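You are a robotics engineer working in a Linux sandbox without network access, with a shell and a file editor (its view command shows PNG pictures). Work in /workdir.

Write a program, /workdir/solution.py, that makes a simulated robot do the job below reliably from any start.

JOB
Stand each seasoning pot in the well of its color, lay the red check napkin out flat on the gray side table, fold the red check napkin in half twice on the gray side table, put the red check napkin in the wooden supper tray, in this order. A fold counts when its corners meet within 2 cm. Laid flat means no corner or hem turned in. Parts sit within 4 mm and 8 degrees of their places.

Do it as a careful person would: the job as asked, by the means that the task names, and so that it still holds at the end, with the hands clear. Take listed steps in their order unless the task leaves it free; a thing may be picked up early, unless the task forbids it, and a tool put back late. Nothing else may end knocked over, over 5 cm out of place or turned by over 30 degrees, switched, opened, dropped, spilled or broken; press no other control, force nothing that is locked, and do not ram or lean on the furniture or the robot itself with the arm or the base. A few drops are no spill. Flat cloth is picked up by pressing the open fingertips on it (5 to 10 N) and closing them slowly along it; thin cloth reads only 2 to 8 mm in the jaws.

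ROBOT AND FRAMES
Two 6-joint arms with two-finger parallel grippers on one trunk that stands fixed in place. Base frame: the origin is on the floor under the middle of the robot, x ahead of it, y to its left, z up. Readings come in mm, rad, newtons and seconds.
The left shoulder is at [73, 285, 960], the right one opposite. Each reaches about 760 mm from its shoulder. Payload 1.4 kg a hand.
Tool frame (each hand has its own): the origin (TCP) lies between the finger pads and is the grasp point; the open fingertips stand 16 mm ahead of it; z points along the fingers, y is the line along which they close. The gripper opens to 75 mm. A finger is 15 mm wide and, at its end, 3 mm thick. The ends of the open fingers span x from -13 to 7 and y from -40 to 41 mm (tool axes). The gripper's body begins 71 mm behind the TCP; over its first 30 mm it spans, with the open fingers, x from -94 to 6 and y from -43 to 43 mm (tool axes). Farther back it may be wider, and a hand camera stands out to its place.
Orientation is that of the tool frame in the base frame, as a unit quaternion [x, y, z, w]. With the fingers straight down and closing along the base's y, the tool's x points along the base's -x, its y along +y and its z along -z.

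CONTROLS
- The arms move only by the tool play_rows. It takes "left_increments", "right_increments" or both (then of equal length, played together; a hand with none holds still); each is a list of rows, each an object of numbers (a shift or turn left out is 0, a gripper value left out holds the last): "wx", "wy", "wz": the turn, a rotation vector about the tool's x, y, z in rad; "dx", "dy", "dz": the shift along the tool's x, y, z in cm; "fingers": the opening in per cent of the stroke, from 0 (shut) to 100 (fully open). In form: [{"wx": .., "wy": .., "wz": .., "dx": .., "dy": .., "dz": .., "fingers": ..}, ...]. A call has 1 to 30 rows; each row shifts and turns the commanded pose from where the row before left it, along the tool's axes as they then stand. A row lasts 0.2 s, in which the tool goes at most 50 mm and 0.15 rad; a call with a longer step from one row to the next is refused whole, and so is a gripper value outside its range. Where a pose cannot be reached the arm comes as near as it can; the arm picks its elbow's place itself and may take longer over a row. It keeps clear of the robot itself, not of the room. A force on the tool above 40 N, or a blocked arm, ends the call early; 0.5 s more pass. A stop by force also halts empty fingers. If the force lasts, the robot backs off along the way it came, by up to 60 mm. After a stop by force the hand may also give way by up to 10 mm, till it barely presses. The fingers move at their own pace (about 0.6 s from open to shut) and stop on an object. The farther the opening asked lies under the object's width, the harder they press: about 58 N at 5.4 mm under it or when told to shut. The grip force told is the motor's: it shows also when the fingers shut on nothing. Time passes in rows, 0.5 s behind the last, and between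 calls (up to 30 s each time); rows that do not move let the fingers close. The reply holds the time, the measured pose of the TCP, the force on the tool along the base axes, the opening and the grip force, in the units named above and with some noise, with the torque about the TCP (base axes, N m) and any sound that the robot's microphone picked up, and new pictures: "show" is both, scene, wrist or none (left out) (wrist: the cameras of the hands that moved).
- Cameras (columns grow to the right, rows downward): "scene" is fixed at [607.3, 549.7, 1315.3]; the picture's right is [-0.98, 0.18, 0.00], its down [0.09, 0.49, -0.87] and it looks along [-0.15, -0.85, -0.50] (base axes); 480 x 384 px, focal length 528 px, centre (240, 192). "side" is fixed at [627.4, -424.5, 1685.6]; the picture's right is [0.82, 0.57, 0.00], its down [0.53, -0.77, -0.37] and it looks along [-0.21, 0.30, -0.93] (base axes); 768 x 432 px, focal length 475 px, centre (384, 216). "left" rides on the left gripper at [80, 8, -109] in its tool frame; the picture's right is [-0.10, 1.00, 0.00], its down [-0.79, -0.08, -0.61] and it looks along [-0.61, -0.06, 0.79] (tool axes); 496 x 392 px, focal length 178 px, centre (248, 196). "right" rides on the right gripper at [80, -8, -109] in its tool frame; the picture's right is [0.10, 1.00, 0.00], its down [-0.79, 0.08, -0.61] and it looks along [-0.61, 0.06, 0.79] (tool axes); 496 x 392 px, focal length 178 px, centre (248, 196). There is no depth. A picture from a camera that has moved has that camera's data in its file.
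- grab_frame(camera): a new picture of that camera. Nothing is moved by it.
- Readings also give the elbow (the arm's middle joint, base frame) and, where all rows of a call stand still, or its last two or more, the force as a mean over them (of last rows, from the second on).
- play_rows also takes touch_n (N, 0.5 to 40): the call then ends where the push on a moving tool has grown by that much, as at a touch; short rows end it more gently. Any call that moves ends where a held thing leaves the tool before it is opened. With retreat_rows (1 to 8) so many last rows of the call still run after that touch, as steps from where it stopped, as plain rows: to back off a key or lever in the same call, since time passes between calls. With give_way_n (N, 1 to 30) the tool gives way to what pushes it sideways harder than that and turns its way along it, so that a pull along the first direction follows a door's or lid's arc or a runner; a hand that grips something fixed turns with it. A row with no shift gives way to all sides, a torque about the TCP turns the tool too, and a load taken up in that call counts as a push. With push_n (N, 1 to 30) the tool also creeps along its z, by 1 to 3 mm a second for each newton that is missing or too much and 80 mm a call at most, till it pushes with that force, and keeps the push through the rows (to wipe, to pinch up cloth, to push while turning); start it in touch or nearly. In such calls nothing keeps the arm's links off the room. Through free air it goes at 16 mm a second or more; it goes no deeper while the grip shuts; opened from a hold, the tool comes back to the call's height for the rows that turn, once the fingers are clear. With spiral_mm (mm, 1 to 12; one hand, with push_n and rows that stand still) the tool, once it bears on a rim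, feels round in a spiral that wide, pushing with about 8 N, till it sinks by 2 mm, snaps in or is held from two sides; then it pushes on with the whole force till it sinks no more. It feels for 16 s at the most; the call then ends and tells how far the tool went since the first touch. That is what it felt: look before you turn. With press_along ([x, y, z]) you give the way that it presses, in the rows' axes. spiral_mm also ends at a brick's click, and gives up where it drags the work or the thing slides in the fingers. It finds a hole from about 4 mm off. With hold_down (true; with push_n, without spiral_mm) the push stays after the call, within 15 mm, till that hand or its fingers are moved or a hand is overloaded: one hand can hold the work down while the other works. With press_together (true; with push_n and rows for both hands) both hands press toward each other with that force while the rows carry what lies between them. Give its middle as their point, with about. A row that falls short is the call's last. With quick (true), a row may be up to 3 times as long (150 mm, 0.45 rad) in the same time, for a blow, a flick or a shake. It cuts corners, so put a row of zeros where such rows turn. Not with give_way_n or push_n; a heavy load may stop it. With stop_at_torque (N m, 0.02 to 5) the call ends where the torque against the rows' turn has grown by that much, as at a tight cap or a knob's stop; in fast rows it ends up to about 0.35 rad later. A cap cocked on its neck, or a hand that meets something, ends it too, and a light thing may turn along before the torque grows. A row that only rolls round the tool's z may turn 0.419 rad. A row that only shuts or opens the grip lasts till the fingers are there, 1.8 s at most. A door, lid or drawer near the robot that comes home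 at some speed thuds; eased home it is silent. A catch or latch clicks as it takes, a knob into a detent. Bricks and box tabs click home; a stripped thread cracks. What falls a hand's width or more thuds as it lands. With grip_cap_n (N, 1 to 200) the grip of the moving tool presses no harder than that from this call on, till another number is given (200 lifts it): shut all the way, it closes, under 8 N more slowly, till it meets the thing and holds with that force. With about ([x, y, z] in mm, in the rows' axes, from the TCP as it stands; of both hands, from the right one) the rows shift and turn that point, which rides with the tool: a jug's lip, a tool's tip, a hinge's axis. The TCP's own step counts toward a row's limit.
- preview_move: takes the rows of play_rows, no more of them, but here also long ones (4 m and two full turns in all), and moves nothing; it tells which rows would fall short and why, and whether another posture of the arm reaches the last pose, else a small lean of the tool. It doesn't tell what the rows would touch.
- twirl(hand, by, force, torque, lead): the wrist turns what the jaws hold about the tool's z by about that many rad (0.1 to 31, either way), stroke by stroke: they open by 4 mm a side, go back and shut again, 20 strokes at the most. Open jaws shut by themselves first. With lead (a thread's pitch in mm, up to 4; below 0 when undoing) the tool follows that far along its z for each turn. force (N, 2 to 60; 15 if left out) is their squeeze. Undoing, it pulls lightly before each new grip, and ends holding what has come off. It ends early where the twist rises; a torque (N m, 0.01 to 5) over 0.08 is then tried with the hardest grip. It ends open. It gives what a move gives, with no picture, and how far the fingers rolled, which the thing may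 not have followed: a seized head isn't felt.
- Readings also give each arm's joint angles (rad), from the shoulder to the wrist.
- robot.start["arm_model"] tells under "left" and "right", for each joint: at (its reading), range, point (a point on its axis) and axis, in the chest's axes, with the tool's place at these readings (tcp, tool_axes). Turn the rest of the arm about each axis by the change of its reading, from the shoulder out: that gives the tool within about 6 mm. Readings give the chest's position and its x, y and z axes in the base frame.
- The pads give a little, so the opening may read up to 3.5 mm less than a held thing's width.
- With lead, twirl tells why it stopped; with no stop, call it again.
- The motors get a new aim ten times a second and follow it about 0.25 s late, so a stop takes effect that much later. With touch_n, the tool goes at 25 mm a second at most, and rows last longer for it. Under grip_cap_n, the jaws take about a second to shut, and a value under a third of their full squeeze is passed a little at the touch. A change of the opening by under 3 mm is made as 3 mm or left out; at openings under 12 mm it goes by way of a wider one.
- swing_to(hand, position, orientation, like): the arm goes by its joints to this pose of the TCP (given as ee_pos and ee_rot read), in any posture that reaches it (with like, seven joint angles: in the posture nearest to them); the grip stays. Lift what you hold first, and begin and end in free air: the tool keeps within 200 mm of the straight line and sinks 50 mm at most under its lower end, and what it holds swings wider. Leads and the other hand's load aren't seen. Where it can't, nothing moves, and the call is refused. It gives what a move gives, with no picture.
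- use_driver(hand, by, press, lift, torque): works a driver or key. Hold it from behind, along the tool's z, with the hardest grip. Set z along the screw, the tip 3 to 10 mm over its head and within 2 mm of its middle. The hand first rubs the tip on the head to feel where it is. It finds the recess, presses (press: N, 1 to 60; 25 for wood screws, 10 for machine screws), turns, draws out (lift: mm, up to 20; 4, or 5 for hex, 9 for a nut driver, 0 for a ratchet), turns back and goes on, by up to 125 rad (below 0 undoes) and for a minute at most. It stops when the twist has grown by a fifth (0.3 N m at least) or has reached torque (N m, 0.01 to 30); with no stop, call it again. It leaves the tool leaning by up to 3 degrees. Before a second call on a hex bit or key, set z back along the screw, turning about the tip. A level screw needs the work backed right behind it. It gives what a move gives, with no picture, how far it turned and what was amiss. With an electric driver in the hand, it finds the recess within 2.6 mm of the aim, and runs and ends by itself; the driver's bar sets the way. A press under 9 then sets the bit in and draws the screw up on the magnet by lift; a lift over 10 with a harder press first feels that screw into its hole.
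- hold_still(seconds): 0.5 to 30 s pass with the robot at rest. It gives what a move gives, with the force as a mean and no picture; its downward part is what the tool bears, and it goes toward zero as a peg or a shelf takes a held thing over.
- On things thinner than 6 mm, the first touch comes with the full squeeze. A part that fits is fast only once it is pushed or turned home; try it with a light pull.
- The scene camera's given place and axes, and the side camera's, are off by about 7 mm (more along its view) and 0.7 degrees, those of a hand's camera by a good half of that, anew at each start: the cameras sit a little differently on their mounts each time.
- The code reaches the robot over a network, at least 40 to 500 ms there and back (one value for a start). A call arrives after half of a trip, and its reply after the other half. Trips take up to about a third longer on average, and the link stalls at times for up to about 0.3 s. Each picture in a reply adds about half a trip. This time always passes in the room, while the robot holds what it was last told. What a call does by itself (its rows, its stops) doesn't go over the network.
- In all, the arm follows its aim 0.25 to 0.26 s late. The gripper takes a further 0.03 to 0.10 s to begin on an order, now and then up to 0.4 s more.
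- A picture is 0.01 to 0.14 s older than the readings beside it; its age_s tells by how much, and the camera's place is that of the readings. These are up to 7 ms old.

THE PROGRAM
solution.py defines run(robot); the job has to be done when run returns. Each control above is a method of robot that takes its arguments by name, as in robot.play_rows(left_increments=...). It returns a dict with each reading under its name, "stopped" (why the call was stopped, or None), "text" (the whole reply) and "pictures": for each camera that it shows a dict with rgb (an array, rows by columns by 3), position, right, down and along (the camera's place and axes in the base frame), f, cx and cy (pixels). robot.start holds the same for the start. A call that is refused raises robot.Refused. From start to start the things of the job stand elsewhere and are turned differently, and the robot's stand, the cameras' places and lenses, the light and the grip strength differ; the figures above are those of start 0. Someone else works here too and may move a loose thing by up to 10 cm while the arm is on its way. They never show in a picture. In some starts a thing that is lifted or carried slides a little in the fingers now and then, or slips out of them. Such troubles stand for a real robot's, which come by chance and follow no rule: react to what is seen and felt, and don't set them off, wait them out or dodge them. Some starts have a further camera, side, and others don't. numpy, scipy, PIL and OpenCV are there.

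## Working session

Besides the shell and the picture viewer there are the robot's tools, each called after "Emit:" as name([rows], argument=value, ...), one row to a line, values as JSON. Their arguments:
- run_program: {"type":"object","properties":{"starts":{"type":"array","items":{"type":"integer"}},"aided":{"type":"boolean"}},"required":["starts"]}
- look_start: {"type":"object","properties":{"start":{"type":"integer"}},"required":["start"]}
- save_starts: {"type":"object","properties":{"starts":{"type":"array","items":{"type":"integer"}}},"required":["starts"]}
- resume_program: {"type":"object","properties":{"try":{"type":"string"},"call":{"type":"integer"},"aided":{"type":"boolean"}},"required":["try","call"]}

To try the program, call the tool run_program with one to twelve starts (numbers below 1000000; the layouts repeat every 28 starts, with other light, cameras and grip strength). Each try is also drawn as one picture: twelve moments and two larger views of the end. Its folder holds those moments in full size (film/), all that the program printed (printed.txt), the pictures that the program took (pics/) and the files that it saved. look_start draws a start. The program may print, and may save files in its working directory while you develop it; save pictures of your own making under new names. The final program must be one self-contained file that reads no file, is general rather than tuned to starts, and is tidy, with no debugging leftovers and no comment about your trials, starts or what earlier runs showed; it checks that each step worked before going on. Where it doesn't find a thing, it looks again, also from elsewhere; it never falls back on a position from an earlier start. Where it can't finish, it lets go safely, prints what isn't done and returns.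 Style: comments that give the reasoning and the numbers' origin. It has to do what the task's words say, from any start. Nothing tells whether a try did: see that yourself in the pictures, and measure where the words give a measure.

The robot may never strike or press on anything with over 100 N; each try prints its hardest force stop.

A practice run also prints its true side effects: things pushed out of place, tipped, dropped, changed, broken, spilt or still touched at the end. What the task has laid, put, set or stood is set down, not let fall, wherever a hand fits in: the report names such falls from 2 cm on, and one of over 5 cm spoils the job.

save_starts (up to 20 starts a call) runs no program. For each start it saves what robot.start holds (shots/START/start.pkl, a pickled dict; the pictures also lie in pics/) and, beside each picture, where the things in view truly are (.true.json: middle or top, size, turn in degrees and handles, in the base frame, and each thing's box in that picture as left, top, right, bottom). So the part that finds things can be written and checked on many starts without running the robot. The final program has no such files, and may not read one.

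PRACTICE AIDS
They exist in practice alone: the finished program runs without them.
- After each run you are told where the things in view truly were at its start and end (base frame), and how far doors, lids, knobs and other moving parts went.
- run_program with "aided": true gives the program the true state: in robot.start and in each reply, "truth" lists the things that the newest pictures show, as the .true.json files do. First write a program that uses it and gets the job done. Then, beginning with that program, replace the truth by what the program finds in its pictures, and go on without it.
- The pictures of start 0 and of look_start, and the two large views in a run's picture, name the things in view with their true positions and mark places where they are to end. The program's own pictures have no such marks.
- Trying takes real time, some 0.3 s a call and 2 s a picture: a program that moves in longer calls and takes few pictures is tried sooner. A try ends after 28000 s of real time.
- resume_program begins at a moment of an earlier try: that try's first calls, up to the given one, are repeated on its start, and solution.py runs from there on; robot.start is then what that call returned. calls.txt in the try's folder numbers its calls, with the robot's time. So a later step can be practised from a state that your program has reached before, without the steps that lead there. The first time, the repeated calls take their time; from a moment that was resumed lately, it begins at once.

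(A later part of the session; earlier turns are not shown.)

```bash
cd /workdir; cat src/75_spread.py src/80_fold.py src/85_napkin.py
```

```text
# ------------------------------------------------------- spreading the napkin
FREE_MIDDLES = (313, 335, 352)   # y of the napkin's middle: between the tray and the neighbours, or more to the left
HANG_Z = 1040.0           # the napkin's length over the table
LEAST_SPAN = 85.0         # between two pinches, which only hands that lean apart can manage
CORNER_INSET = 55.0       # a pinch nearer to a corner leaves it curled
STROKE = 62.0             # the cloth in a pinch's ridge, and on from there towards the corner
# The ways of the fingertips (x, height) that lay a hanging napkin down. Held by a hem, it is drawn over
# the table's edge, which irons it. A heap is laid towards the robot, so that what hung free lies beyond.
HEM_LAYING = ((-272, 297), (-268, 225), (-232, 145), (-170, 80), (-100, 42), (-35, 20), (10, 12), (34, 6))
HEAP_LAYING = ((50, 297), (60, 215), (15, 175), (-60, 125), (-125, 60), (-170, 12))
# The same for a hem that is held by its faces, with the fingers' tilt.
FLIPPING = ((-256, 60, -15), (-266, 180, -5), (-274, 297, 0), (-270, 225, 0), (-232, 145, 5), (-170, 80, 15), (-100, 42, 25),
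            (-35, 20, 30), (5, 12, 30), (24, 6, 30))


def survey_cloth(rig):
    """These views cover the free table from both sides, without the hand in the way."""
    views = []
    rig.park_both()
    rig.grip({hand: 75 for hand in SIDE})
    for hand, tour in (("left", [(-20, 410, -15)]), ("right", [(-150, 300, 5), (-40, 280, 10), (70, 320, 15)])):
        poses = [rig.vantage(hand, place(rig.room, [x, y, TABLE_Z]), 960, heading, 0) for x, y, heading in tour]
        views += [rig.look_from(hand, pose) for pose in poses if pose]
        rig.park(hand)
    region = place(rig.room, [-310, 100, 0]), place(rig.room, [WALLS[0], 522, 0]), CLOTH_Z - 1
    align([view for view in views if view.name == "right"], *region)
    return Sight(views, *region)


class Hold:
    """Two points to pinch, on the napkin's side `out`."""

    def __init__(self, merit, points, out, on_hem):
        self.merit, self.out, self.on_hem = merit, unit(at(out, 0)), on_hem
        self.points = [at(point, CLOTH_Z) for point in points]
        self.middle = np.mean(self.points, 0)
        self.wide = on_hem and np.linalg.norm(points[1] - points[0]) > 160


class Flipping:
    """What is done with a hem that is held by its faces."""

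    def onward(self, rig, points, push):
        return carrying(rig, on_line(rig, points, push), FLIPPING[:4]) + carrying(rig, on_line(rig, points, 0), FLIPPING[4:])

    def carry(self, rig, way):
        """Lift the napkin until it hangs before the table, and lay it down the other way up."""
        follow(rig, way[:3], step=20)
        follow(rig, way[3:], step=15)
        DEBUG_SYM(rig, 'laid')


class Hem(Flipping):
    """A piece of hem that lies in the open on the napkin's side `out`, as far as it can be followed. For both of
    its ends, `corners` tells whether a corner belongs there, `whole` whether that shows, and `ends` how far along it lies."""

    def __init__(self, sight, patch, k):
        junctions = patch.hems[k]
        self.sight, self.out = sight, unit(np.mean([STEPS[k] @ patch.nodes[index][1] for index in junctions], 0))
        self.along = np.array([-self.out[1], self.out[0]])
        line = [patch.nodes[index][0] for index in junctions]
        (self.ends, self.hidden), (self.corners, self.whole) = np.zeros((2, 2)), np.zeros((2, 2), bool)
        for i, sign in enumerate((-1, 1)):
            step, side = STEPS[(k + sign) % 4], patch.hems[(k + sign) % 4]
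            last = max(junctions, key=lambda index: step @ index)
            missing = step @ np.subtract(side[0], last) if len(side) > 1 else -1
            self.corners[i] = 0 <= missing < 5
            if self.corners[i]:
                self.ends[i] = sign * patch.nodes[last][0] @ self.along + CHECK * (1 + missing)
                self.whole[i] = all(patch.shows(sight, last + (missing + 0.5) * step + STEPS[k] / 2, way) for way in (step, STEPS[k]))
                self.hidden[i] = CHECK * missing * (not self.whole[i])
            else:
                line += list(sight.outline(patch.nodes[last][0] + CHECK * self.out, sign * self.along, self.out) - CHECK * self.out)
                self.ends[i] = max(sign * self.along @ point for point in line)
        self.line = np.array(sorted(line, key=lambda point: point @ self.along))
        self.complete = self.corners.all() and patch.steps_across(STEPS[k - 1]) == CHECKS - 2
        self.merit = (60 + 7 * len(junctions) + self.spans(CORNER_INSET).sum() + 29 * (self.corners + 0.7 * self.whole).sum()
                      + self.complete * (40 + 40 * self.whole.sum()))
        if len(patch.hems[k - 2]) > 7 and patch.steps_across(STEPS[k]) < CHECKS - 2:
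            self.merit -= 70   # this hem or the opposite one is a fold
        # A short straight edge without a corner may as well be a fold.
        self.sure = self.corners.any() or len(junctions) >= 10

    def spans(self, inset):
        """How far along the hem the hands go, if they keep `inset` from its corners."""
        spans = self.ends - np.where(self.corners, inset, 12)
        if not self.corners.all():
            spans -= ~self.corners * max(spans.sum() - (CHECK * CHECKS - 2 * np.mean(inset)), 0) / (~self.corners).sum()
        return spans

    def points(self, spans, depth):
        return np.array([s * self.along + (np.interp(s, self.line @ self.along, self.line @ self.out) + CHECK - depth) * self.out
                         for s in spans * [-1, 1]])

    def hold(self):
        spans = self.spans(CORNER_INSET)
        spans += self.corners * np.clip(135 - spans.sum(), 0, 12)
        return Hold(self.merit, self.points(spans, CHECK), self.out, True)

    def abreast(self, depth):
        """A point for each hand, this deep in from the hem, when that faces the robot."""
        return dict(zip(SIDE, (at(point, CLOTH_Z) for point in self.points(self.spans(INSET + self.hidden), depth))))


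class OpenSheet(Sheet, Flipping):
    """The napkin when it lies open but for its corners."""

    def __init__(self, rig, sight):
        super().__init__(rig, sight)
        for hand, sign in SIDE.items():
            missing = min(self.missing(sign * self.left, -self.ahead))
            self.insets[hand] += CHECK * min(missing, 4) * (missing > 1)

    def missing(self, side, end):
        """How many checks do not show at the corner in these directions, along its end and along its side."""
        corner = self.middle + (self.half_width - 0.5) * side + (CHECKS - 1) / 2 * end
        return [next((k for k in range(CHECKS) if self.patch.shows(self.sight, corner - k * along, out)), CHECKS)
                for along, out in ((side, end), (end, side))]


def hems(sight):
    """The hems in all views together and in each of them."""
    found = [Hem(part, patch, k) for part in [sight] + sight.parts for patch in part.patches for k in range(4) if len(patch.hems[k]) > 1]
    return [hem for hem in found if hem.sure]


def heap_holds(rig, sight, inset):
    """Holds on any two ends of whatever lies there."""
    cloth = footprint(rig, sight)
    if not len(cloth):
        return
    ends = [cloth[np.argsort(abs(s.max() - s - np.clip((np.ptp(s) - 105) / 2, 25, inset)))[:len(cloth) // 6 + 1]].mean(0)
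            for s in circle(16) @ cloth.T]
    for i, j in zip(*np.triu_indices(16, 4)):
        across = np.cross(UP, at(ends[j] - ends[i], 0))
        if j - i <= 12 and np.linalg.norm(across) > LEAST_SPAN and abs(unit(across)[0]) > 0.5:
            out = (ends[i] + ends[j]) / 2 - cloth.mean(0)
            yield Hold(0.5 * np.linalg.norm(across), (ends[i], ends[j]), out, False)


def pair(middle, line, width, **options):
    """A station with both hands on a level line of this bearing, from the right hand to the left one."""
    return Station({hand: middle + SIDE[hand] * width / 2 * towards(line) for hand in SIDE},
                   rot_z(np.radians(line - 90)), **options)


class Spreading:
    """Lifting the napkin by a hold, stretching it, and laying it down with its middle at `y`."""

    def __init__(self, rig, hold, sight):
        self.rig, self.hold, self.sight, self.y, self.way = rig, hold, sight, None, None
        self.care = 1 if hold.on_hem else 0.03
        self.across = 90 + np.degrees(rig.room[2])
        left = np.cross(UP, hold.out) if hold.on_hem else towards(self.across)
        self.tips = dict(zip(SIDE, sorted(hold.points, key=lambda point: -point @ left)))

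    def hanging(self, width):
        return pair(place(self.rig.room, [-110, self.y, HANG_Z]), self.across, width, care=0.4 * self.care)

    def lifting(self, tips):
        """The napkin is peeled off the table before it is turned, since dragging it sideways would roll it up."""
        middle, chord = (tips["left"] + tips["right"]) / 2, tips["left"] - tips["right"]
        line, width, top = bearing(chord), np.linalg.norm(chord), self.hanging(0).tips["left"]
        peel = -self.hold.out if self.hold.on_hem else (top - middle) / 100
        points = [at(middle + back * peel, z) for back, z in ((0, 810), (20, 890), (45, 965), (70, HANG_Z))]
        turned = [pair(point, line, width, care=0.4 * self.care) for point in points]
        turned += [pair(points[-1] + s * (top - points[-1]), line + s * wrap(self.across - line), width, care=0.4 * self.care)
                   for s in (1 / 3, 2 / 3)]
        return turned + [self.hanging(width)]

    def laying(self, width):
        strokes = {hand: SIDE[hand] * STROKE * towards(self.across) for hand in SIDE}
        return [pair(place(self.rig.room, [x, self.y, CLOTH_Z + z]), self.across, width, care=self.care * (0.4 + ramp(z, 200, 50)),
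                     strokes=strokes if z < 8 and self.hold.wide else ())
                for x, z in (HEM_LAYING if self.hold.on_hem else HEAP_LAYING)]

    def plan(self):
        """Plan the whole way, and return its cost."""
        chord, plans = self.tips["left"] - self.tips["right"], [(BARRED, None, None)]
        if (abs(wrap(self.across - bearing(chord))) > 105 or np.linalg.norm(chord) < LEAST_SPAN   # the arms cannot cross
                or len(on_table(self.rig, np.array(self.hold.points)[:, :2])) < 2):
            return BARRED
        for self.y in FREE_MIDDLES:
            plan = plan_way(self.rig, taking(self.tips, rot_z(np.radians(bearing(chord) - 90)), self.care) + self.lifting(self.tips)
                            + self.laying(np.linalg.norm(chord)), PINCH_OPENING)
            plans += [(*plan, self.y)] if plan else []
            if plan and plan[0] < 70:
                break
        cost, self.way, self.y = min(plans, key=lambda plan: plan[0])
        return cost

    def pull_taut(self):
        """Move the hands apart until they lag, which they do by 1 mm for each newton. Returns their span."""
        rig, width = self.rig, span(self.rig)
        while width < 330 and width - span(rig) < 7 and all(holds_cloth(rig, hand) for hand in SIDE):
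            width += 12
            plan = plan_way(rig, [self.hanging(width)], 10, held=True)
            if not plan:
                break
            follow(rig, plan[1], step=12)
        LOG('   taut', round(width), round(span(rig)), rig.opening('left'), rig.opening('right'))
        return span(rig) - 3

    def run(self):
        """False if the napkin could not be taken by this hold."""
        rig, hold = self.rig, self.hold
        LOG('OP', 'wide' if hold.wide else 'hem' if hold.on_hem else 'heap', round(bearing(hold.out)), round(hold.merit), self.y, [within(rig.room, p)[:2].round().tolist() for p in hold.points])
        tips = take(rig, self.way[:2], self.sight if hold.on_hem else None, -8 * hold.on_hem * hold.out)
        if not tips:
            return False
        up = self.lifting(tips)
        way = held_way(rig, up + self.laying(np.linalg.norm(tips["left"] - tips["right"])), PINCH_OPENING)
        if not way:
            let_go(rig, SIDE)
            return False
        follow(rig, way[:len(up)], step=25)
        width = self.pull_taut()
        if not all(holds_cloth(rig, hand) for hand in SIDE):
            raise Trouble("the napkin has slipped")
        downs = (held_way(rig, self.laying(narrower), PINCH_OPENING) for narrower in np.arange(width, 70, -25))
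        follow(rig, next(filter(None, downs), way[len(up):]), step=15)
        if hold.wide:
            # One hand smooths its corner while the other one holds the hem.
            unpinch(rig, "right", -STROKE * towards(self.across))
            press_cloth(rig, ["right"], [{}] * 3, 10, hold_down=True)
            unpinch(rig, "left", STROKE * towards(self.across))
            withdraw(rig, SIDE, 65)
        else:
            let_go(rig, SIDE)
        return True


class Peeling:
    """Opening a neatly folded napkin by its far side. Fingers that shut across an edge get the upper half only."""

    def __init__(self, rig, sight):
        patch = sight.patches[0]
        (middle, left), out = patch.frame(90), side_facing(sight, 0)
        aside = max(patch.steps_across(left) / 2 + 1 - CORNER_INSET / CHECK, 3.2) * left
        points = [at(patch.around(middle + sign * aside)[0], CLOTH_Z) for sign in SIDE.values()]
        self.rig, self.way = rig, None
        self.hold = Hold(600, [p + (sight.reach(p, out) - 10) * out for p in points], out, True)
        self.tips = dict(zip(SIDE, self.hold.points))

    def plan(self):
        rig, middle = self.rig, at(self.hold.middle, CLOTH_Z)
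        width, y = np.linalg.norm(self.tips["left"] - self.tips["right"]), np.clip(within(rig.room, middle)[1], 313, 352)
        ends = {hand: place(rig.room, [0, y + sign * width / 2, CLOTH_Z]) for hand, sign in SIDE.items()}
        plan = plan_way(rig, taking(self.tips, rot_z(np.radians(bearing(self.hold.out) + 90)), 20)
                        + carrying(rig, self.tips, ((0, 40, 0), (-50, 140, 0)))
                        + carrying(rig, ends, ((-230, 240, 0),) + FLIPPING[2:]), PINCH_OPENING)
        cost, self.way = plan or (BARRED, None)
        return cost

    def run(self):
        LOG('OP peel')
        if not take(self.rig, self.way[:2]):
            return False
        follow(self.rig, self.way[2:], step=15)
        let_go(self.rig, SIDE)
        return True


def span(rig):
    return np.linalg.norm(tip(rig, "left") - tip(rig, "right"))


class Spreader:
    """Opens the napkin step by step, and keeps in mind what the earlier steps have shown."""

    def __init__(self, rig):
        self.rig = rig
        self.missed = []            # the middles of holds that could not be taken
        self.most, self.whim, self.slides = 0, 0, 0
        self.patience = 9           # for the steps of `finish` in a row

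    def options(self, sight):
        """Merit, middle and move for the best holds, the best first. When those have not helped, chance gets a say."""
        rig, count = self.rig, len(sight.patches[0].nodes) if sight.patches else 0
        if not self.slides:
            self.whim = 0 if count > self.most + 10 or not self.most else min(self.whim + 15, 70)
< truncated lines 284-297 >
...slides) * self.whim * rig.dice.normal(0, [1, 1, 0])
        options = [(merit + luck @ hold.out + rig.dice.normal(0, self.whim / 5), hold.middle, move) for merit, hold, move in moves
                   if all(np.linalg.norm(hold.middle - other) > 18 for other in self.missed)]
        return sorted(options, key=lambda option: -option[0])[:30]

    def finish(self, sheet):
        """Turning the napkin over by its hem shakes out corners that are turned in. False if that cannot be done."""
        self.patience -= 1
        scooping = Scooping(self.rig, sheet)
        if scooping.plan() >= BARRED:
            return False
        self.patience -= not scooping.run()
        return True

    def step(self, sight):
        if count_folds(sight) == 0 and self.patience > 0 and self.finish(OpenSheet(self.rig, sight)):
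            return
        self.patience = 9
        options, best = self.options(sight), (-np.inf, None, None)
        for merit, middle, move in options:
            cost = move.plan() if merit - 10 > best[0] else BARRED
            if cost < BARRED and merit - 0.6 * cost > best[0]:
                best = merit - 0.6 * cost, middle, move
        _, middle, move = best
        LOG('   options', [(round(m), type(h).__name__[:2], round(bearing(h.piece.out if type(h) is Scooping else h.hold.out))) for m, _, h in options[:7]], 'best', round(max(best[0], -999)), 'whim', self.whim)
        self.slides = self.slides + 1 if isinstance(move, Scooping) and not move.scooping else 0
        if not move:
            LOG('OP fetch')
            self.missed = []
            fetch(self.rig, sight)
            return
        self.missed.append(middle)
        if move.run():
            self.missed = []
        else: LOG('OP miss')


def fetch(rig, sight):
    """Draw the napkin, by its leading part, to where both hands reach it."""
    cloth = footprint(rig, sight)
    if not len(cloth):
        return False
    shift = place(rig.room, [-110, FREE_MIDDLES[0], 0]) - at(cloth.mean(0), 0)
    leading = cloth[cloth @ shift[:2] >= np.percentile(cloth @ shift[:2], rig.dice.uniform(0, 60))]
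    point = at(leading[np.linalg.norm(leading - leading.mean(0), axis=1).argmin()], sight.plane.z + 1)
    for lift in (130, 60):
        ends = [point + lift * UP, point + shift + lift * UP, point + shift + 25 * unit(shift) + 15 * UP]
        way = cheapest(plan_way(rig, taking({hand: point}, np.eye(3), 0.02) + [Station({hand: end}, np.eye(3), 0.02) for end in ends],
                                PINCH_OPENING) for hand in SIDE)
        if way:
            break
    if not way or not take(rig, way[:1]):
        return False
    follow(rig, way[1:])
    let_go(rig, way[0])
    return True


def set_down(rig):
    """After any trouble with the napkin: bring it down on the free table with one hand, and park both."""
    holding = [hand for hand in SIDE if holds_cloth(rig, hand)]
    for hand in SIDE:
        if hand not in holding[-1:]:
            let_go(rig, [hand])
            rig.park(hand)
    for hand in holding[-1:]:
        start, end = tip(rig, hand), place(rig.room, [-130, FREE_MIDDLES[0] + 60 * SIDE[hand], CLOTH_Z + 15])
        points = [at(start, max(start[2], 900)), at(end + [120, 0, 0], max(start[2], 900)), end + [70, 0, 90], end]
        way = held_way(rig, [Station({hand: point}, np.eye(3), 0.02) for point in points], PINCH_OPENING)
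        if not way:
            raise Trouble("there is no way to set the napkin down")
        follow(rig, way)
        let_go(rig, [hand])
        rig.park(hand)


# --------------------------------------------------------- folding the napkin
# The ways of the fingertips (x, height, tilt of the fingers towards the robot). Going up, they draw the
# far end within reach. Going down, x counts from that end, and the last stretch is steep, so that
# the lower half is not dragged along.
FOLD_RISE = ((-256, 60, -15), (-260, 158, -5), (-232, 138, 0))
FOLD_DESCENT = ((-100, 88, 15), (-60, 52, 28), (-40, 26, 38), (-35, 6, 40))
FAR_END = -88.0
# In the second fold the inner layer has the shorter way round the crease, and gains 11 mm on the outer one.
# The first fold leaves that layer half of this behind, which is to its right.
FOLD_AIMS = {1: (3.0, -1.0), 2: (-5.0, 4.0)}
STRIP_MIDDLE, SQUARE_MIDDLE = (-112, 340), (-82, 317)


class Folding(Sheet):
    """A sheet whose near end is to be laid on its far one."""

    def onward(self, rig, points, push):
        return carrying(rig, on_line(rig, points, push), FOLD_RISE) + carrying(rig, on_line(rig, points, FAR_END), FOLD_DESCENT, True)

    def far_end(self, rig):
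        """Where each hand has to go to meet the far end. Each looks for itself, which cancels most of its errors."""
        ends, tips = self.abreast(CHECK * CHECKS), on_line(rig, {hand: tip(rig, hand) for hand in SIDE}, FAR_END)
        number, shifts = 1 if self.half_width > 7 else 2, {}
        for hand in SIDE if number == 1 else ["left"]:   # the second fold has all corners on the left
            shift, misfit = self.sight.shift_in(rig.look(hand), ends[hand], tips[hand] - ends[hand], 28)
            LOG('   far', hand, within(rig.room, ends[hand] + shift), misfit)
            if misfit < 0.2:
                shifts[hand] = shift
        ends = {hand: within(rig.room, end + shifts.get(hand, shifts.get(OTHER[hand], tips[hand] - end))) for hand, end in ends.items()}
        # The hands keep their distance, and take up the slack of 3 per cent that a hem has on the table.
        apart = {hand: sign * 1.03 * span(rig) / 2 for hand, sign in SIDE.items()}
        middle = np.mean([ends[hand][1] - apart[hand] for hand in shifts or SIDE])
        return {hand: place(rig.room, at(FOLD_AIMS[number], 0) + [ends[hand][0], middle + apart[hand], CLOTH_Z]) for hand in SIDE}

    def carry(self, rig, way):
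        """Carry the near end over to the far one."""
        follow(rig, way[:len(FOLD_RISE)], step=12)
        DEBUG_SYM(rig, 'apex')
        way = held_way(rig, carrying(rig, self.far_end(rig), FOLD_DESCENT, True), 20) or way[len(FOLD_RISE):]
        follow(rig, way[:-1], step=10)
        DEBUG_SYM(rig, 'over')
        errors = {hand: way[-2][hand][0] - rig.tool(hand)[0] for hand in SIDE}
        LOG('   errors', errors, [ANGLES(R) for p, R in way[-1].values()])
        follow(rig, [{hand: (p + errors[hand], R) for hand, (p, R) in way[-1].items()}], step=6)
        DEBUG_SYM(rig, 'down')


def fold(rig, sight, two_layers):
    """One step towards the next fold. False if it cannot be made. One layer reads 1.5 to 1.9 in the fingers, and two mostly more."""
    scooping = Scooping(rig, Folding(rig, sight), 1.95 * two_layers)
    return scooping.plan() < BARRED and scooping.run()


def swivel(rig, sight, lines, margin, turn, goal):
    """Slide the napkin by its ends in one of the directions `lines`. False if that is out of reach."""
    inner = on_table(rig, sight.xy[cv2.erode(sight.cloth, disc(int(margin * 4 / 3)), borderValue=0) > 0])
    pairs = [{hand: at(inner[(SIDE[hand] * inner @ towards(line)[:2]).argmax()], CLOTH_Z) for hand in SIDE}
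             for line in lines if len(inner)]
    way = cheapest(slide_way(rig, pins, at(sight.points.mean(0), CLOTH_Z), turn, place(rig.room, at(goal, CLOTH_Z))) for pins in pairs)
    return way and slide(rig, way)


def turn_strip(rig, sight):
    """Bring the once folded napkin's length in line with the table's depth, by its leading corners."""
    patch = sight.patches[0]
    middle, left = patch.frame(90)
    lengthwise = left if patch.steps_across(left) > 13 else -patch.frame(0)[1]
    line = bearing(lengthwise @ patch.around(middle, 5)[1]) % 360
    LOG('OP turn', round(line))
    return swivel(rig, sight, [line + 45, line + 25], 34, 180 + np.degrees(rig.room[2]) - line, STRIP_MIDDLE)


def turn_square(rig, sight, turn):
    """Turn the folded napkin under the open fingertips of one hand."""
    hand, centre, goal = "right", at(sight.points.mean(0), CLOTH_Z + 6), place(rig.room, at(SQUARE_MIDDLE, CLOTH_Z + 6))
    ways = [[tip_pose(centre + s * (goal - centre), aim(first + s * turn, lean)) for s in np.linspace(0, 1, 10)]
            for first in range(-150, 60, 10) for lean in (3, 10, 18)]
    way = max(ways, key=lambda way: min(min(rig.slack(hand, pose), rig.clearance(hand, pose) / 60, 0.4) for pose in way) + way[0][1][2, 2] * -1)
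    LOG('OP spin', turn, ANGLES(way[0][1]), min(rig.slack(hand, pose) for pose in way))
    rig.travel(hand, (way[0][0] + 70 * UP, way[0][1]), opening=72)
    touch(rig, hand, centre, way[0][1], 72, 5)
    sunk = way[0][0][2] - rig.tool(hand)[0][2] + 5
    rig.move({hand: [(way[0][0] + 12 * UP, way[0][1])]}, step=10)
    follow(rig, [{hand: (p - sunk * UP, R)} for p, R in way], step=9)
    withdraw(rig, [hand])
    return True


def to_tray(rig, sight, out, bite=35.0):
    """Take the folded napkin by the middle of its last crease, which faces `out`, and draw it over the rim into the tray.
    It stays low, so that its layers keep their hold on each other."""
    hand, opening, centre = "right", bite + 10, at(sight.points.mean(0), CLOTH_Z + 1)
    start = centre + (sight.reach(centre, out) - bite + opening / 2) * out
    (x, y, _), first = within(rig.cal.tray, start), bearing(out) - np.degrees(rig.cal.tray[2])
    # Each step has x, y, height, the way that the crease faces and the fingers' tilt.
    steps = [(x + 10, y - 10, 12, first, 12), (BAY[0] - 15, 230, 12, -45, 25), (BAY[0] + 8, 195, 15, -70, 25)]
    steps += [(BAY[0] + more, y, z, -90, tilt) for more, y, z, tilt in
              ((8, 165, 26, 25), (5, 135, 43, 25), (0, 70, 43, 25), (0, 0, 30, 25), (0, -45, 18, 18), (0, -56, 12, 18))]
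    stations = [Station({hand: place(rig.cal.tray, [x, y, CLOTH_Z + z])},
                        rot_z(np.radians(heading) + rig.cal.tray[2]) @ rot_y(np.radians(tilt)) @ rot_z(np.pi / 2), 5)
                for x, y, z, heading, tilt in steps]
    plan = plan_way(rig, [Station({hand: start}, rot_z(np.radians(bearing(out) + 90)), 100, {hand: 50 * UP})] + stations, opening)
    LOG('OP tray', x, y, first, plan and (round(plan[0]), [ANGLES(p[hand][1]) for p in plan[1]]))
    if not plan:
        return False
    R = plan[1][0][hand][1]
    rig.travel(hand, tip_pose(start + 70 * UP, R), opening=opening)
    touch(rig, hand, start, R, opening, 6)
    shut(rig, [hand], 8, 6, still=-np.sign(R[:, 1] @ out))   # the inner finger would draw the top layer along
    LOG('   w', rig.opening(hand))
    DEBUG_SYM(rig, 'pinched')
    taken = holds_cloth(rig, hand)
    if taken:
        follow(rig, plan[1][1:], step=12)
    DEBUG_SYM(rig, 'in')
    let_go(rig, [hand], 24)
    return taken


def survey_bay(rig):
    """The tray's large compartment, and the table up to a hand's width before it."""
    poses = [rig.vantage("right", place(rig.cal.tray, BAY + offset), 950, heading, 5) for offset, heading in (([0, 50, 0], 10), ([20, -20, 0], 0))]
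    rig.grip({"right": 75})
    views = [rig.look_from("right", pose) for pose in poses if pose]
    rig.park("right")
    return Sight(views, *(place(rig.cal.tray, BAY + corner) for corner in ([-112, -125, 0], [125, 190, 0])), TRAY_FLOOR_Z + 5)


def lies_in_bay(rig, sight):
    inside = abs(within(rig.cal.tray, np.c_[sight.points, 0 * sight.points[:, 0]]) - BAY)[:, :2] < BAY_HALF + 5
    return count_folds(sight) == 2 and inside.all(1).mean() > 0.97


# ------------------------------------------------------------------- the job
PATIENCE = 11       # steps without a new fold after which the napkin is spread afresh; a failed one counts twice
TIME_LIMIT = 5000   # s


class Napkin:
    """The napkin's way from the heap into the tray. Each step begins with a new look, which also checks the step before."""

    def __init__(self, rig):
        self.rig, self.spreader = rig, Spreader(rig)
        self.folds = None    # since it was last seen lying flat; None if it has to be spread
        self.steps = 0       # since `folds` last changed
        self.crease = None   # the bearing that the second crease should have

    def judge(self, sight):
        folds = count_folds(sight)
        if lies_flat(sight):
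            folds = 0
        elif self.folds is None or folds not in (self.folds, self.folds + 1):
            folds = None
        elif folds > self.folds and DEBUG_GAP(self.rig, folds):
            folds = None
        self.steps = self.steps + 1 if folds == self.folds else 0
        self.folds = folds if self.steps < PATIENCE else None
        if self.folds == 2:
            self.crease = bearing(side_facing(sight, self.crease if self.steps else 180))
        if count_folds(sight) and self.steps == 0:
            self.spreader = Spreader(self.rig)

    def step(self):
        """True once it lies folded in the tray."""
        rig = self.rig
        sight = survey_cloth(rig)
        DEBUG_STATE(rig, self, sight)
        if not sight.checked or sight.share < 0.08:
            sight = survey_bay(rig)
            DEBUG_STATE(rig, self, sight, 'bay')
            if self.folds == 2 and lies_in_bay(rig, sight):
                return True
            self.folds = None
            if not (sight.checked and fetch(rig, sight)):
                raise Trouble("the napkin is not to be seen, or out of reach")
            return False
        self.judge(sight)
        DEBUG_JUDGED(rig, self, sight)
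        if self.folds is None:
            self.spreader.step(sight)
        elif not self.advance(sight):
            self.steps += 1
            self.spreader.patience -= 2
            self.folds = self.folds or None   # a missed hem may have been turned in
        return False

    def advance(self, sight):
        """False if the next step could not be made."""
        rig, patch = self.rig, sight.patches[0]
        if self.folds < 2:
            lengthwise = patch.steps_across(patch.frame(0)[1]) > 13
            return fold(rig, sight, self.folds == 1 and self.steps < 4) if lengthwise else turn_strip(rig, sight)
        # The hand draws the napkin by its crease, so that has to face the tray.
        facing = wrap(self.crease - np.degrees(rig.cal.tray[2]))
        if -110 < facing < -32 and self.steps != 5:
            return to_tray(rig, sight, towards(self.crease))
        self.crease += 0.65 * wrap(-45 - facing)   # it follows the hand by 40 to 90 per cent
        return turn_square(rig, sight, wrap(-45 - facing))


def stow_napkin(rig):
    napkin, troubles = Napkin(rig), 0
    while rig.reading["t"] < TIME_LIMIT and troubles < 5 and not DEBUG_LATE(napkin):
        try:
            if napkin.step():
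                return
            troubles = max(troubles - 0.5, 0)
        except Trouble as trouble:
            DEBUG_TROUBLE(trouble)
            troubles += 1
            napkin.steps += 1
            set_down(rig)
    raise Trouble("the napkin is not " + {None: "laid flat", 0: "folded", 1: "folded twice", 2: "in the tray"}[napkin.folds])
```

```bash
cd /workdir; cat src/40_rig.py; cat dev/e61.py; cat dev/build.py
```

```text
# -------------------------------------------------------------------- motion
def increments(poses):
    """The rows that lead from each of these poses to the next."""
    steps = [np.r_[R0.T @ (p1 - p0) / 10, rotvec(R0.T @ R1)] for (p0, R0), (p1, R1) in zip(poses, poses[1:])]
    return [dict(zip(("dx", "dy", "dz", "wx", "wy", "wz"), step.tolist())) for step in steps]


class Rig:
    """Both arms, commanded by true poses: (position, rotation) pairs in the base frame."""

    def __init__(self, robot):
        self.robot, self.reading = robot, robot.start
        self.command = {hand: read_pose(self.reading, hand) for hand in SIDE}
        self.touched = {}   # hand: its height when a stop or a push last shifted its command
        self.fixed = [name for name in robot.start["pictures"] if name not in SIDE]
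        self.cal = Calibration(np.zeros(3), self.fixed + list(SIDE))
        self.room = None   # the tray's frame at the start, which tells where the walls are
        self.pots = {}   # colour: middle of the cap, for the pots that stand somewhere
        self.dice = np.random.default_rng(0)
        self.handled = None   # the colour of the pot that the fingers are meant to touch

    def joints(self, hand):
        return np.delete(self.reading[hand + "_joint angles"], 2)

    def tool(self, hand):
        """Where the hand is."""
        return self.cal.true_tool(hand, self.joints(hand), read_pose(self.reading, hand))

    def goal(self, hand):
        """Where the hand was last told to be."""
        q = inverse(hand, *self.command[hand])
        return self.cal.true_tool(hand, self.joints(hand) if q is None else q, self.command[hand])

    def opening(self, hand):
        return self.reading[hand + "_gripper_width"]

    def clearance(self, hand, pose, opening=75.0, ignore=None, trunk=True):
        """The least gap between the hand and the trunk or the room, pots included and the table's top left out."""
        points = hand_points(hand, pose, opening)
        x, y, z = np.moveaxis(points, -1, 0)
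        u, v, _ = np.moveaxis(within(self.room, points), -1, 0)
        gaps = [WALLS[0] - u, v - WALLS[1]] + trunk * [np.maximum(x - TRUNK_X, z - TRUNK_Z)]
        gaps += [np.max([front - u, right - v, z - top], 0) for front, right, top in NEIGHBOURS]
        gaps += [np.maximum(np.hypot(x - cap[0], y - cap[1]) - POT_RADIUS, z - cap[2] - CAP_RISE)
                 for colour, cap in self.pots.items() if colour != ignore]
        return np.min(gaps, (0, -1))

    def slack(self, hand, pose):
        """How far (rad) the arm stays from its joints' limits in this pose; below 0 out of reach."""
        q = self.cal.read_joints(hand, pose)
        return -1.0 if q is None else min((q - JOINT_MIN).min(), (JOINT_MAX - q).min())

    def play(self, rows, **options):
        """Play rows for one or both hands; returns why they stopped early, or None."""
        self.reading = self.robot.play_rows(**{hand + "_increments": r for hand, r in rows.items()}, **options)
        lost = self.reading["stopped"] or "push_n" in options or "out of reach" in self.reading["text"]
        for hand in rows:
            p, R = self.command[hand]
            for row in rows[hand]:
                p = p + R @ [10 * row.get(k, 0) for k in ("dx", "dy", "dz")]
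                R = R @ rot([row.get(k, 0) for k in ("wx", "wy", "wz")])
            self.command[hand] = p, R
            # A stop or a push shifts the command by an unknown amount. The reading stands in
            # for it, and does so well once the hand has come free of what it touched.
            height = self.tool(hand)[0][2]
            if lost or height > self.touched.get(hand, np.inf) + 8:
                self.command[hand] = read_pose(self.reading, hand)
                self.touched[hand] = height if lost else np.inf
        return self.reading["stopped"]

    def told(self, hand, pose):
        """What to ask for so that the hand truly gets this pose."""
        q = self.cal.read_joints(hand, pose)
        if q is None:
            raise Trouble(f"the {hand} hand does not reach {pose[0].round()}")
        return forward(hand, q)[:2]

    def allows(self, paths, most=20):
        """Whether the robot itself finds that its arms get past each other, and within `most` mm of these poses."""
        try:
            text = self.robot.preview_move(**{
                hand + "_increments": increments([self.command[hand]] + [self.told(hand, pose) for pose in poses])
                for hand, poses in paths.items()})["text"]
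        except (Trouble, self.robot.Refused) as e:
            LOG('   PREVIEW refused', e)
            return False
        if 'every row' not in text: LOG('   PREVIEW', text[:200])
        return "other arm" not in text and all(float(mm) < most for mm in re.findall(r"short by ([\d.]+)", text))

    def move(self, paths, step=40.0, opening=None, **options):
        """Go along straight lines through lists of poses, one list for each hand that moves,
        by `step` mm a row at the most. Returns why the move stopped early, or None."""
        paths = {hand: [self.goal(hand)] + poses for hand, poses in paths.items()}
        counts = np.max([[1 + int(max(np.linalg.norm(p1 - p0) / step, np.linalg.norm(rotvec(R0.T @ R1)) / min(0.13, step / 120)))
                          for (p0, R0), (p1, R1) in zip(poses, poses[1:])] for poses in paths.values()], 0)
        rows = {}
        for hand, poses in paths.items():
            fine = [between(a, b, (i + 1) / count) for a, b, count in zip(poses, poses[1:], counts) for i in range(count)]
            # The robot keeps clear of itself, but it does not know the room.
            stack = tuple(np.array(part) for part in zip(poses[0], *fine))
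            gaps = self.clearance(hand, stack, self.opening(hand) if opening is None else opening, self.handled, trunk=False)
            if gaps.min() < min(0, gaps[0]) - 3:
                raise Trouble(f"the {hand} hand has no way to {poses[-1][0].round()}")
            rows[hand] = increments([self.command[hand]] + [self.told(hand, pose) for pose in fine])
            if opening is not None:
                rows[hand][0]["fingers"] = opening / 0.75
        for first in range(0, counts.sum(), 30):
            if self.play({hand: r[first:first + 30] for hand, r in rows.items()}, **options):
                return self.reading["stopped"]
        return None

    def go(self, paths, **options):
        """A move through free air, where nothing should stop it."""
        stopped = self.move(paths, **options)
        if stopped:
            raise Trouble(stopped)

    def grip(self, openings, **options):
        self.play({hand: [{"fingers": mm / 0.75}] for hand, mm in openings.items()}, **options)

    def look(self, name):
        """A new picture, placed by the calibration, with the hands masked out."""
        view = View(name, self.robot.grab_frame(camera=name)["pictures"][name], self.reading)
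        self.cal.pose_view(view)
        if name in SIDE:
            view.hide_hand(view.tool, view.opening)
        return view

    def travel(self, hand, pose, opening=None, step=40.0):
        """Go from one pose above all things to another, by the roomiest of a few ways."""
        start = self.goal(hand)
        floor = min(start[0][2], pose[0][2])
        hub = np.array([330.0, 240 * SIDE[hand], max(floor, 930)])
        out, back = [(p - 110 * outward(hand, p) + 20 * UP, R) for p, R in (start, pose)]
        ways = [[pose], [(pose[0], start[1]), pose], [(start[0], pose[1]), pose], [back, pose], [out, pose],
                [out, back, pose], [(hub, start[1]), (hub, pose[1]), pose]]
        q0, q1 = inverse(hand, *start), inverse(hand, *pose)
        if q0 is not None and q1 is not None:
            arc = [forward(hand, q)[:2] for q in np.linspace(q0, q1, int(abs(q1 - q0).max() / 0.25) + 2)[1:-1]]
            ways.append([(at(p, max(p[2], floor)), R) for p, R in arc] + [pose])
        other = arm_balls(OTHER[hand], self.goal(OTHER[hand]))

        def gap(pose):
            return min(self.clearance(hand, pose, self.opening(hand)), gap_between(arm_balls(hand, pose), other) + 10)

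        enough = min(20, gap(start) - 2, gap(pose) - 2)

        def room(way):
            poses = [between(a, b, t) for a, b in zip([start] + way, way) for t in np.linspace(0, 1, 4 + 16 // len(way))[1:]]
            if min(self.slack(hand, pose) for pose in poses) < 0:
                return -np.inf
            return min([enough] + [gap(pose) for pose in poses])

        rooms = [room(way) for way in ways]
        while max(rooms) < min(enough, 4) and len(ways) < 80:
            p, R = between(start, pose, self.dice.uniform(0, 0.6))
            p = p + self.dice.normal(0, 70, 3)
            ways.append([(at(p, max(p[2], floor)), R @ rot(self.dice.normal(0, 0.25, 3))), pose])
            rooms.append(room(ways[-1]))
        for k in np.argsort(-np.array(rooms), kind="stable"):
            # A way with ample room needs no second opinion.
            if rooms[k] >= 20 or self.allows({hand: ways[k]}):
                return self.go({hand: ways[k]}, opening=opening, step=step)
        raise Trouble(f"the {hand} hand has no way to {pose[0].round()}")

    def settle(self, hand, pose, tolerance=0.8):
        """The soft joints come to rest a little off their command; move it until they don't."""
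        for _ in range(3):
            miss = pose[0] - self.tool(hand)[0]
            if np.linalg.norm(miss) > tolerance:
                self.go({hand: [(self.goal(hand)[0] + miss, pose[1])]}, step=10)

    def rise(self, hands, mm, **options):
        self.go({hand: [(self.goal(hand)[0] + mm * UP, self.goal(hand)[1])] for hand in hands}, **options)

    def press(self, hand, rows, newtons, **options):
        """Press straight down, however the hand leans."""
        return self.play({hand: rows}, push_n=newtons, press_along=(-self.tool(hand)[1][2]).tolist(), **options)

    def park(self, hand):
        """High up in front of its own shoulder, out of the other hand's way."""
        self.travel(hand, (np.array([215.0, 320 * SIDE[hand], 1000]), aim(0, 5)))

    def park_both(self):
        """The hand that is nearer to the trunk may be in the other one's way."""
        first, second = sorted(SIDE, key=lambda hand: self.tool(hand)[0][0])
        try:
            self.park(first)
        except Trouble:
            first, second = second, first
            self.park(first)
        self.park(second)

    def look_from(self, hand, pose):
        self.travel(hand, pose)
        return self.look(hand)

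    def vantage(self, hand, target, height, heading, lean, tilt=0.0):
        """A pose with the TCP at `height` from which the camera sees `target` just above the
        fingertips. It leans further if the arm is too short, and stands further ahead if the trunk
        is in the way. None if there is no such pose."""
        for more, ahead in [(5 * k, 0) for k in range(9)] + [(0, 20 * k) for k in range(1, 8)]:
            R = aim(heading, lean + more) @ rot_x(np.radians(tilt))
            sight = R @ [-0.33, 0, 0.94]
            camera = R @ [80, 0, -109]
            p = target + sight * (height + camera[2] - target[2]) / sight[2] - camera + [ahead, 0, 0]
            if self.slack(hand, (p, R)) > 0.1 and self.clearance(hand, (p, R)) > 25:
                return p, R
        return None

    def calibrate(self):
        """Find the tray, then look at it with each hand from several sides. Returns the pictures."""
        views = [View(name, picture, self.reading) for name, picture in self.robot.start["pictures"].items()]
        tray = find_tray(views)
        if tray is None:
            raise Trouble("the tray is not to be seen")
        self.cal.state[:3] = tray
        for view in views:
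            if view.name in self.fixed:
                self.cal.see_tray(view, rough=True)
        self.room = self.cal.tray.copy()
        self.park("left")
        tours = {"right": [(-110, 0, 960, 0, 10, 0), (-90, 30, 900, -40, 5, 10), (-100, 60, 940, -30, 15, -10),
                           (-140, 20, 880, 15, 0, -8), (-80, 90, 960, 10, 15, 12)],
                 "left": [(-70, 60, 960, -70, 30, 0), (-90, 60, 900, -45, 35, 12), (-60, 80, 920, -90, 30, -15),
                          (-60, 70, 990, -60, 40, 0), (-70, 90, 880, -65, 25, 5)]}
        seen = []
        for hand, tour in tours.items():
            poses = [self.vantage(hand, place(self.cal.tray, [x, y, 750]), *angles) for x, y, *angles in tour]
            views = [self.look_from(hand, pose) for pose in poses if pose]
            self.cal.see_fingertips(views)
            fits = 0
            for view in views + views[:2]:
                view.free[:] = 1
                self.cal.pose_view(view)
                view.hide_hand(view.tool, view.opening)
                fits += self.cal.see_tray(view, rough=fits < 2)
            if fits < 2:
                raise Trouble(f"the {hand} hand's camera does not find the tray")
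            self.park(hand)
            seen += views
        self.room = self.cal.tray.copy()
        return seen


LIMIT = 2200
HIST = []
def DEBUG_SYM(rig, tag):
    if tag == 'up': return
    c = within(rig.room, TRUE(rig) + [3, 0, 0]) - [0, 0, 740]
    LOG('  ', tag, 'w', rig.opening('left'), rig.opening('right'), 'tips', *[within(rig.room, tip(rig, h)) - [0, 0, 740] for h in SIDE], c.round().astype(int).tolist())
    if tag in ('down', 'shut'): rig.look('left'); rig.look('right')
def DEBUG_STATE(rig, napkin, sight, tag=None):
    rig.corners = None; d = CORN(rig, tag or 'op%d' % len(HIST))
    if tag: HIST.append(f'BAY{d} {count_folds(sight)} {lies_in_bay(rig, sight) if sight.share else None}')
def DEBUG_JUDGED(rig, napkin, sight):
    c = rig.corners; f = napkin.folds
    if c is None: HIST.append('?'); return
    d = np.sort(np.linalg.norm(c[:, None] - c[None], axis=2)[np.triu_indices(4, 1)])
    kind, value = {None: ('open', rig.open), 0: ('flat', d[0]), 1: ('strip', d[1]), 2: ('square', d[5])}[f]
    HIST.append(f'{kind[:2]}{value:.0f}' if f is not None else str(value)); LOG('STATE', kind, value, [len(p.nodes) for p in sight.patches][:3], 'folds', count_folds(sight), 'area', round(sight.share, 2), 'steps', napkin.steps, napkin.crease and round(napkin.crease))
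def DEBUG_GAP(rig, folds):
    c = rig.corners; d = np.sort(np.linalg.norm(c[:, None] - c[None], axis=2)[np.triu_indices(4, 1)])
    gap = d[1] if folds == 1 else d[5]; redo = gap > ((18, 22)[folds - 1] if time.time() - T0 < 1500 else 35)
    LOG('GAP', folds, round(gap), redo)
    if redo: HIST.append(f'X{folds}:{gap:.0f}')
    return redo
def DEBUG_LATE(napkin): return time.time() - T0 > LIMIT + 700 * (napkin.folds is not None)
def DEBUG_TROUBLE(e): LOG('TROUBLE', e); HIST.append('(' + str(e)[:30] + ')')
def run(robot):
    rig = dev_start(robot)
    try: stow_napkin(rig); HIST.append('DONE')
    except Trouble as e: HIST.append('END ' + str(e))
    print(*HIST)
import glob,sys
files=sorted(glob.glob('/workdir/src/[0-8]*.py'))+(sys.argv[1:] or ['/workdir/src/90_run.py'])
open('/workdir/solution.py','w').write(''.join(open(f).read() for f in files))
```

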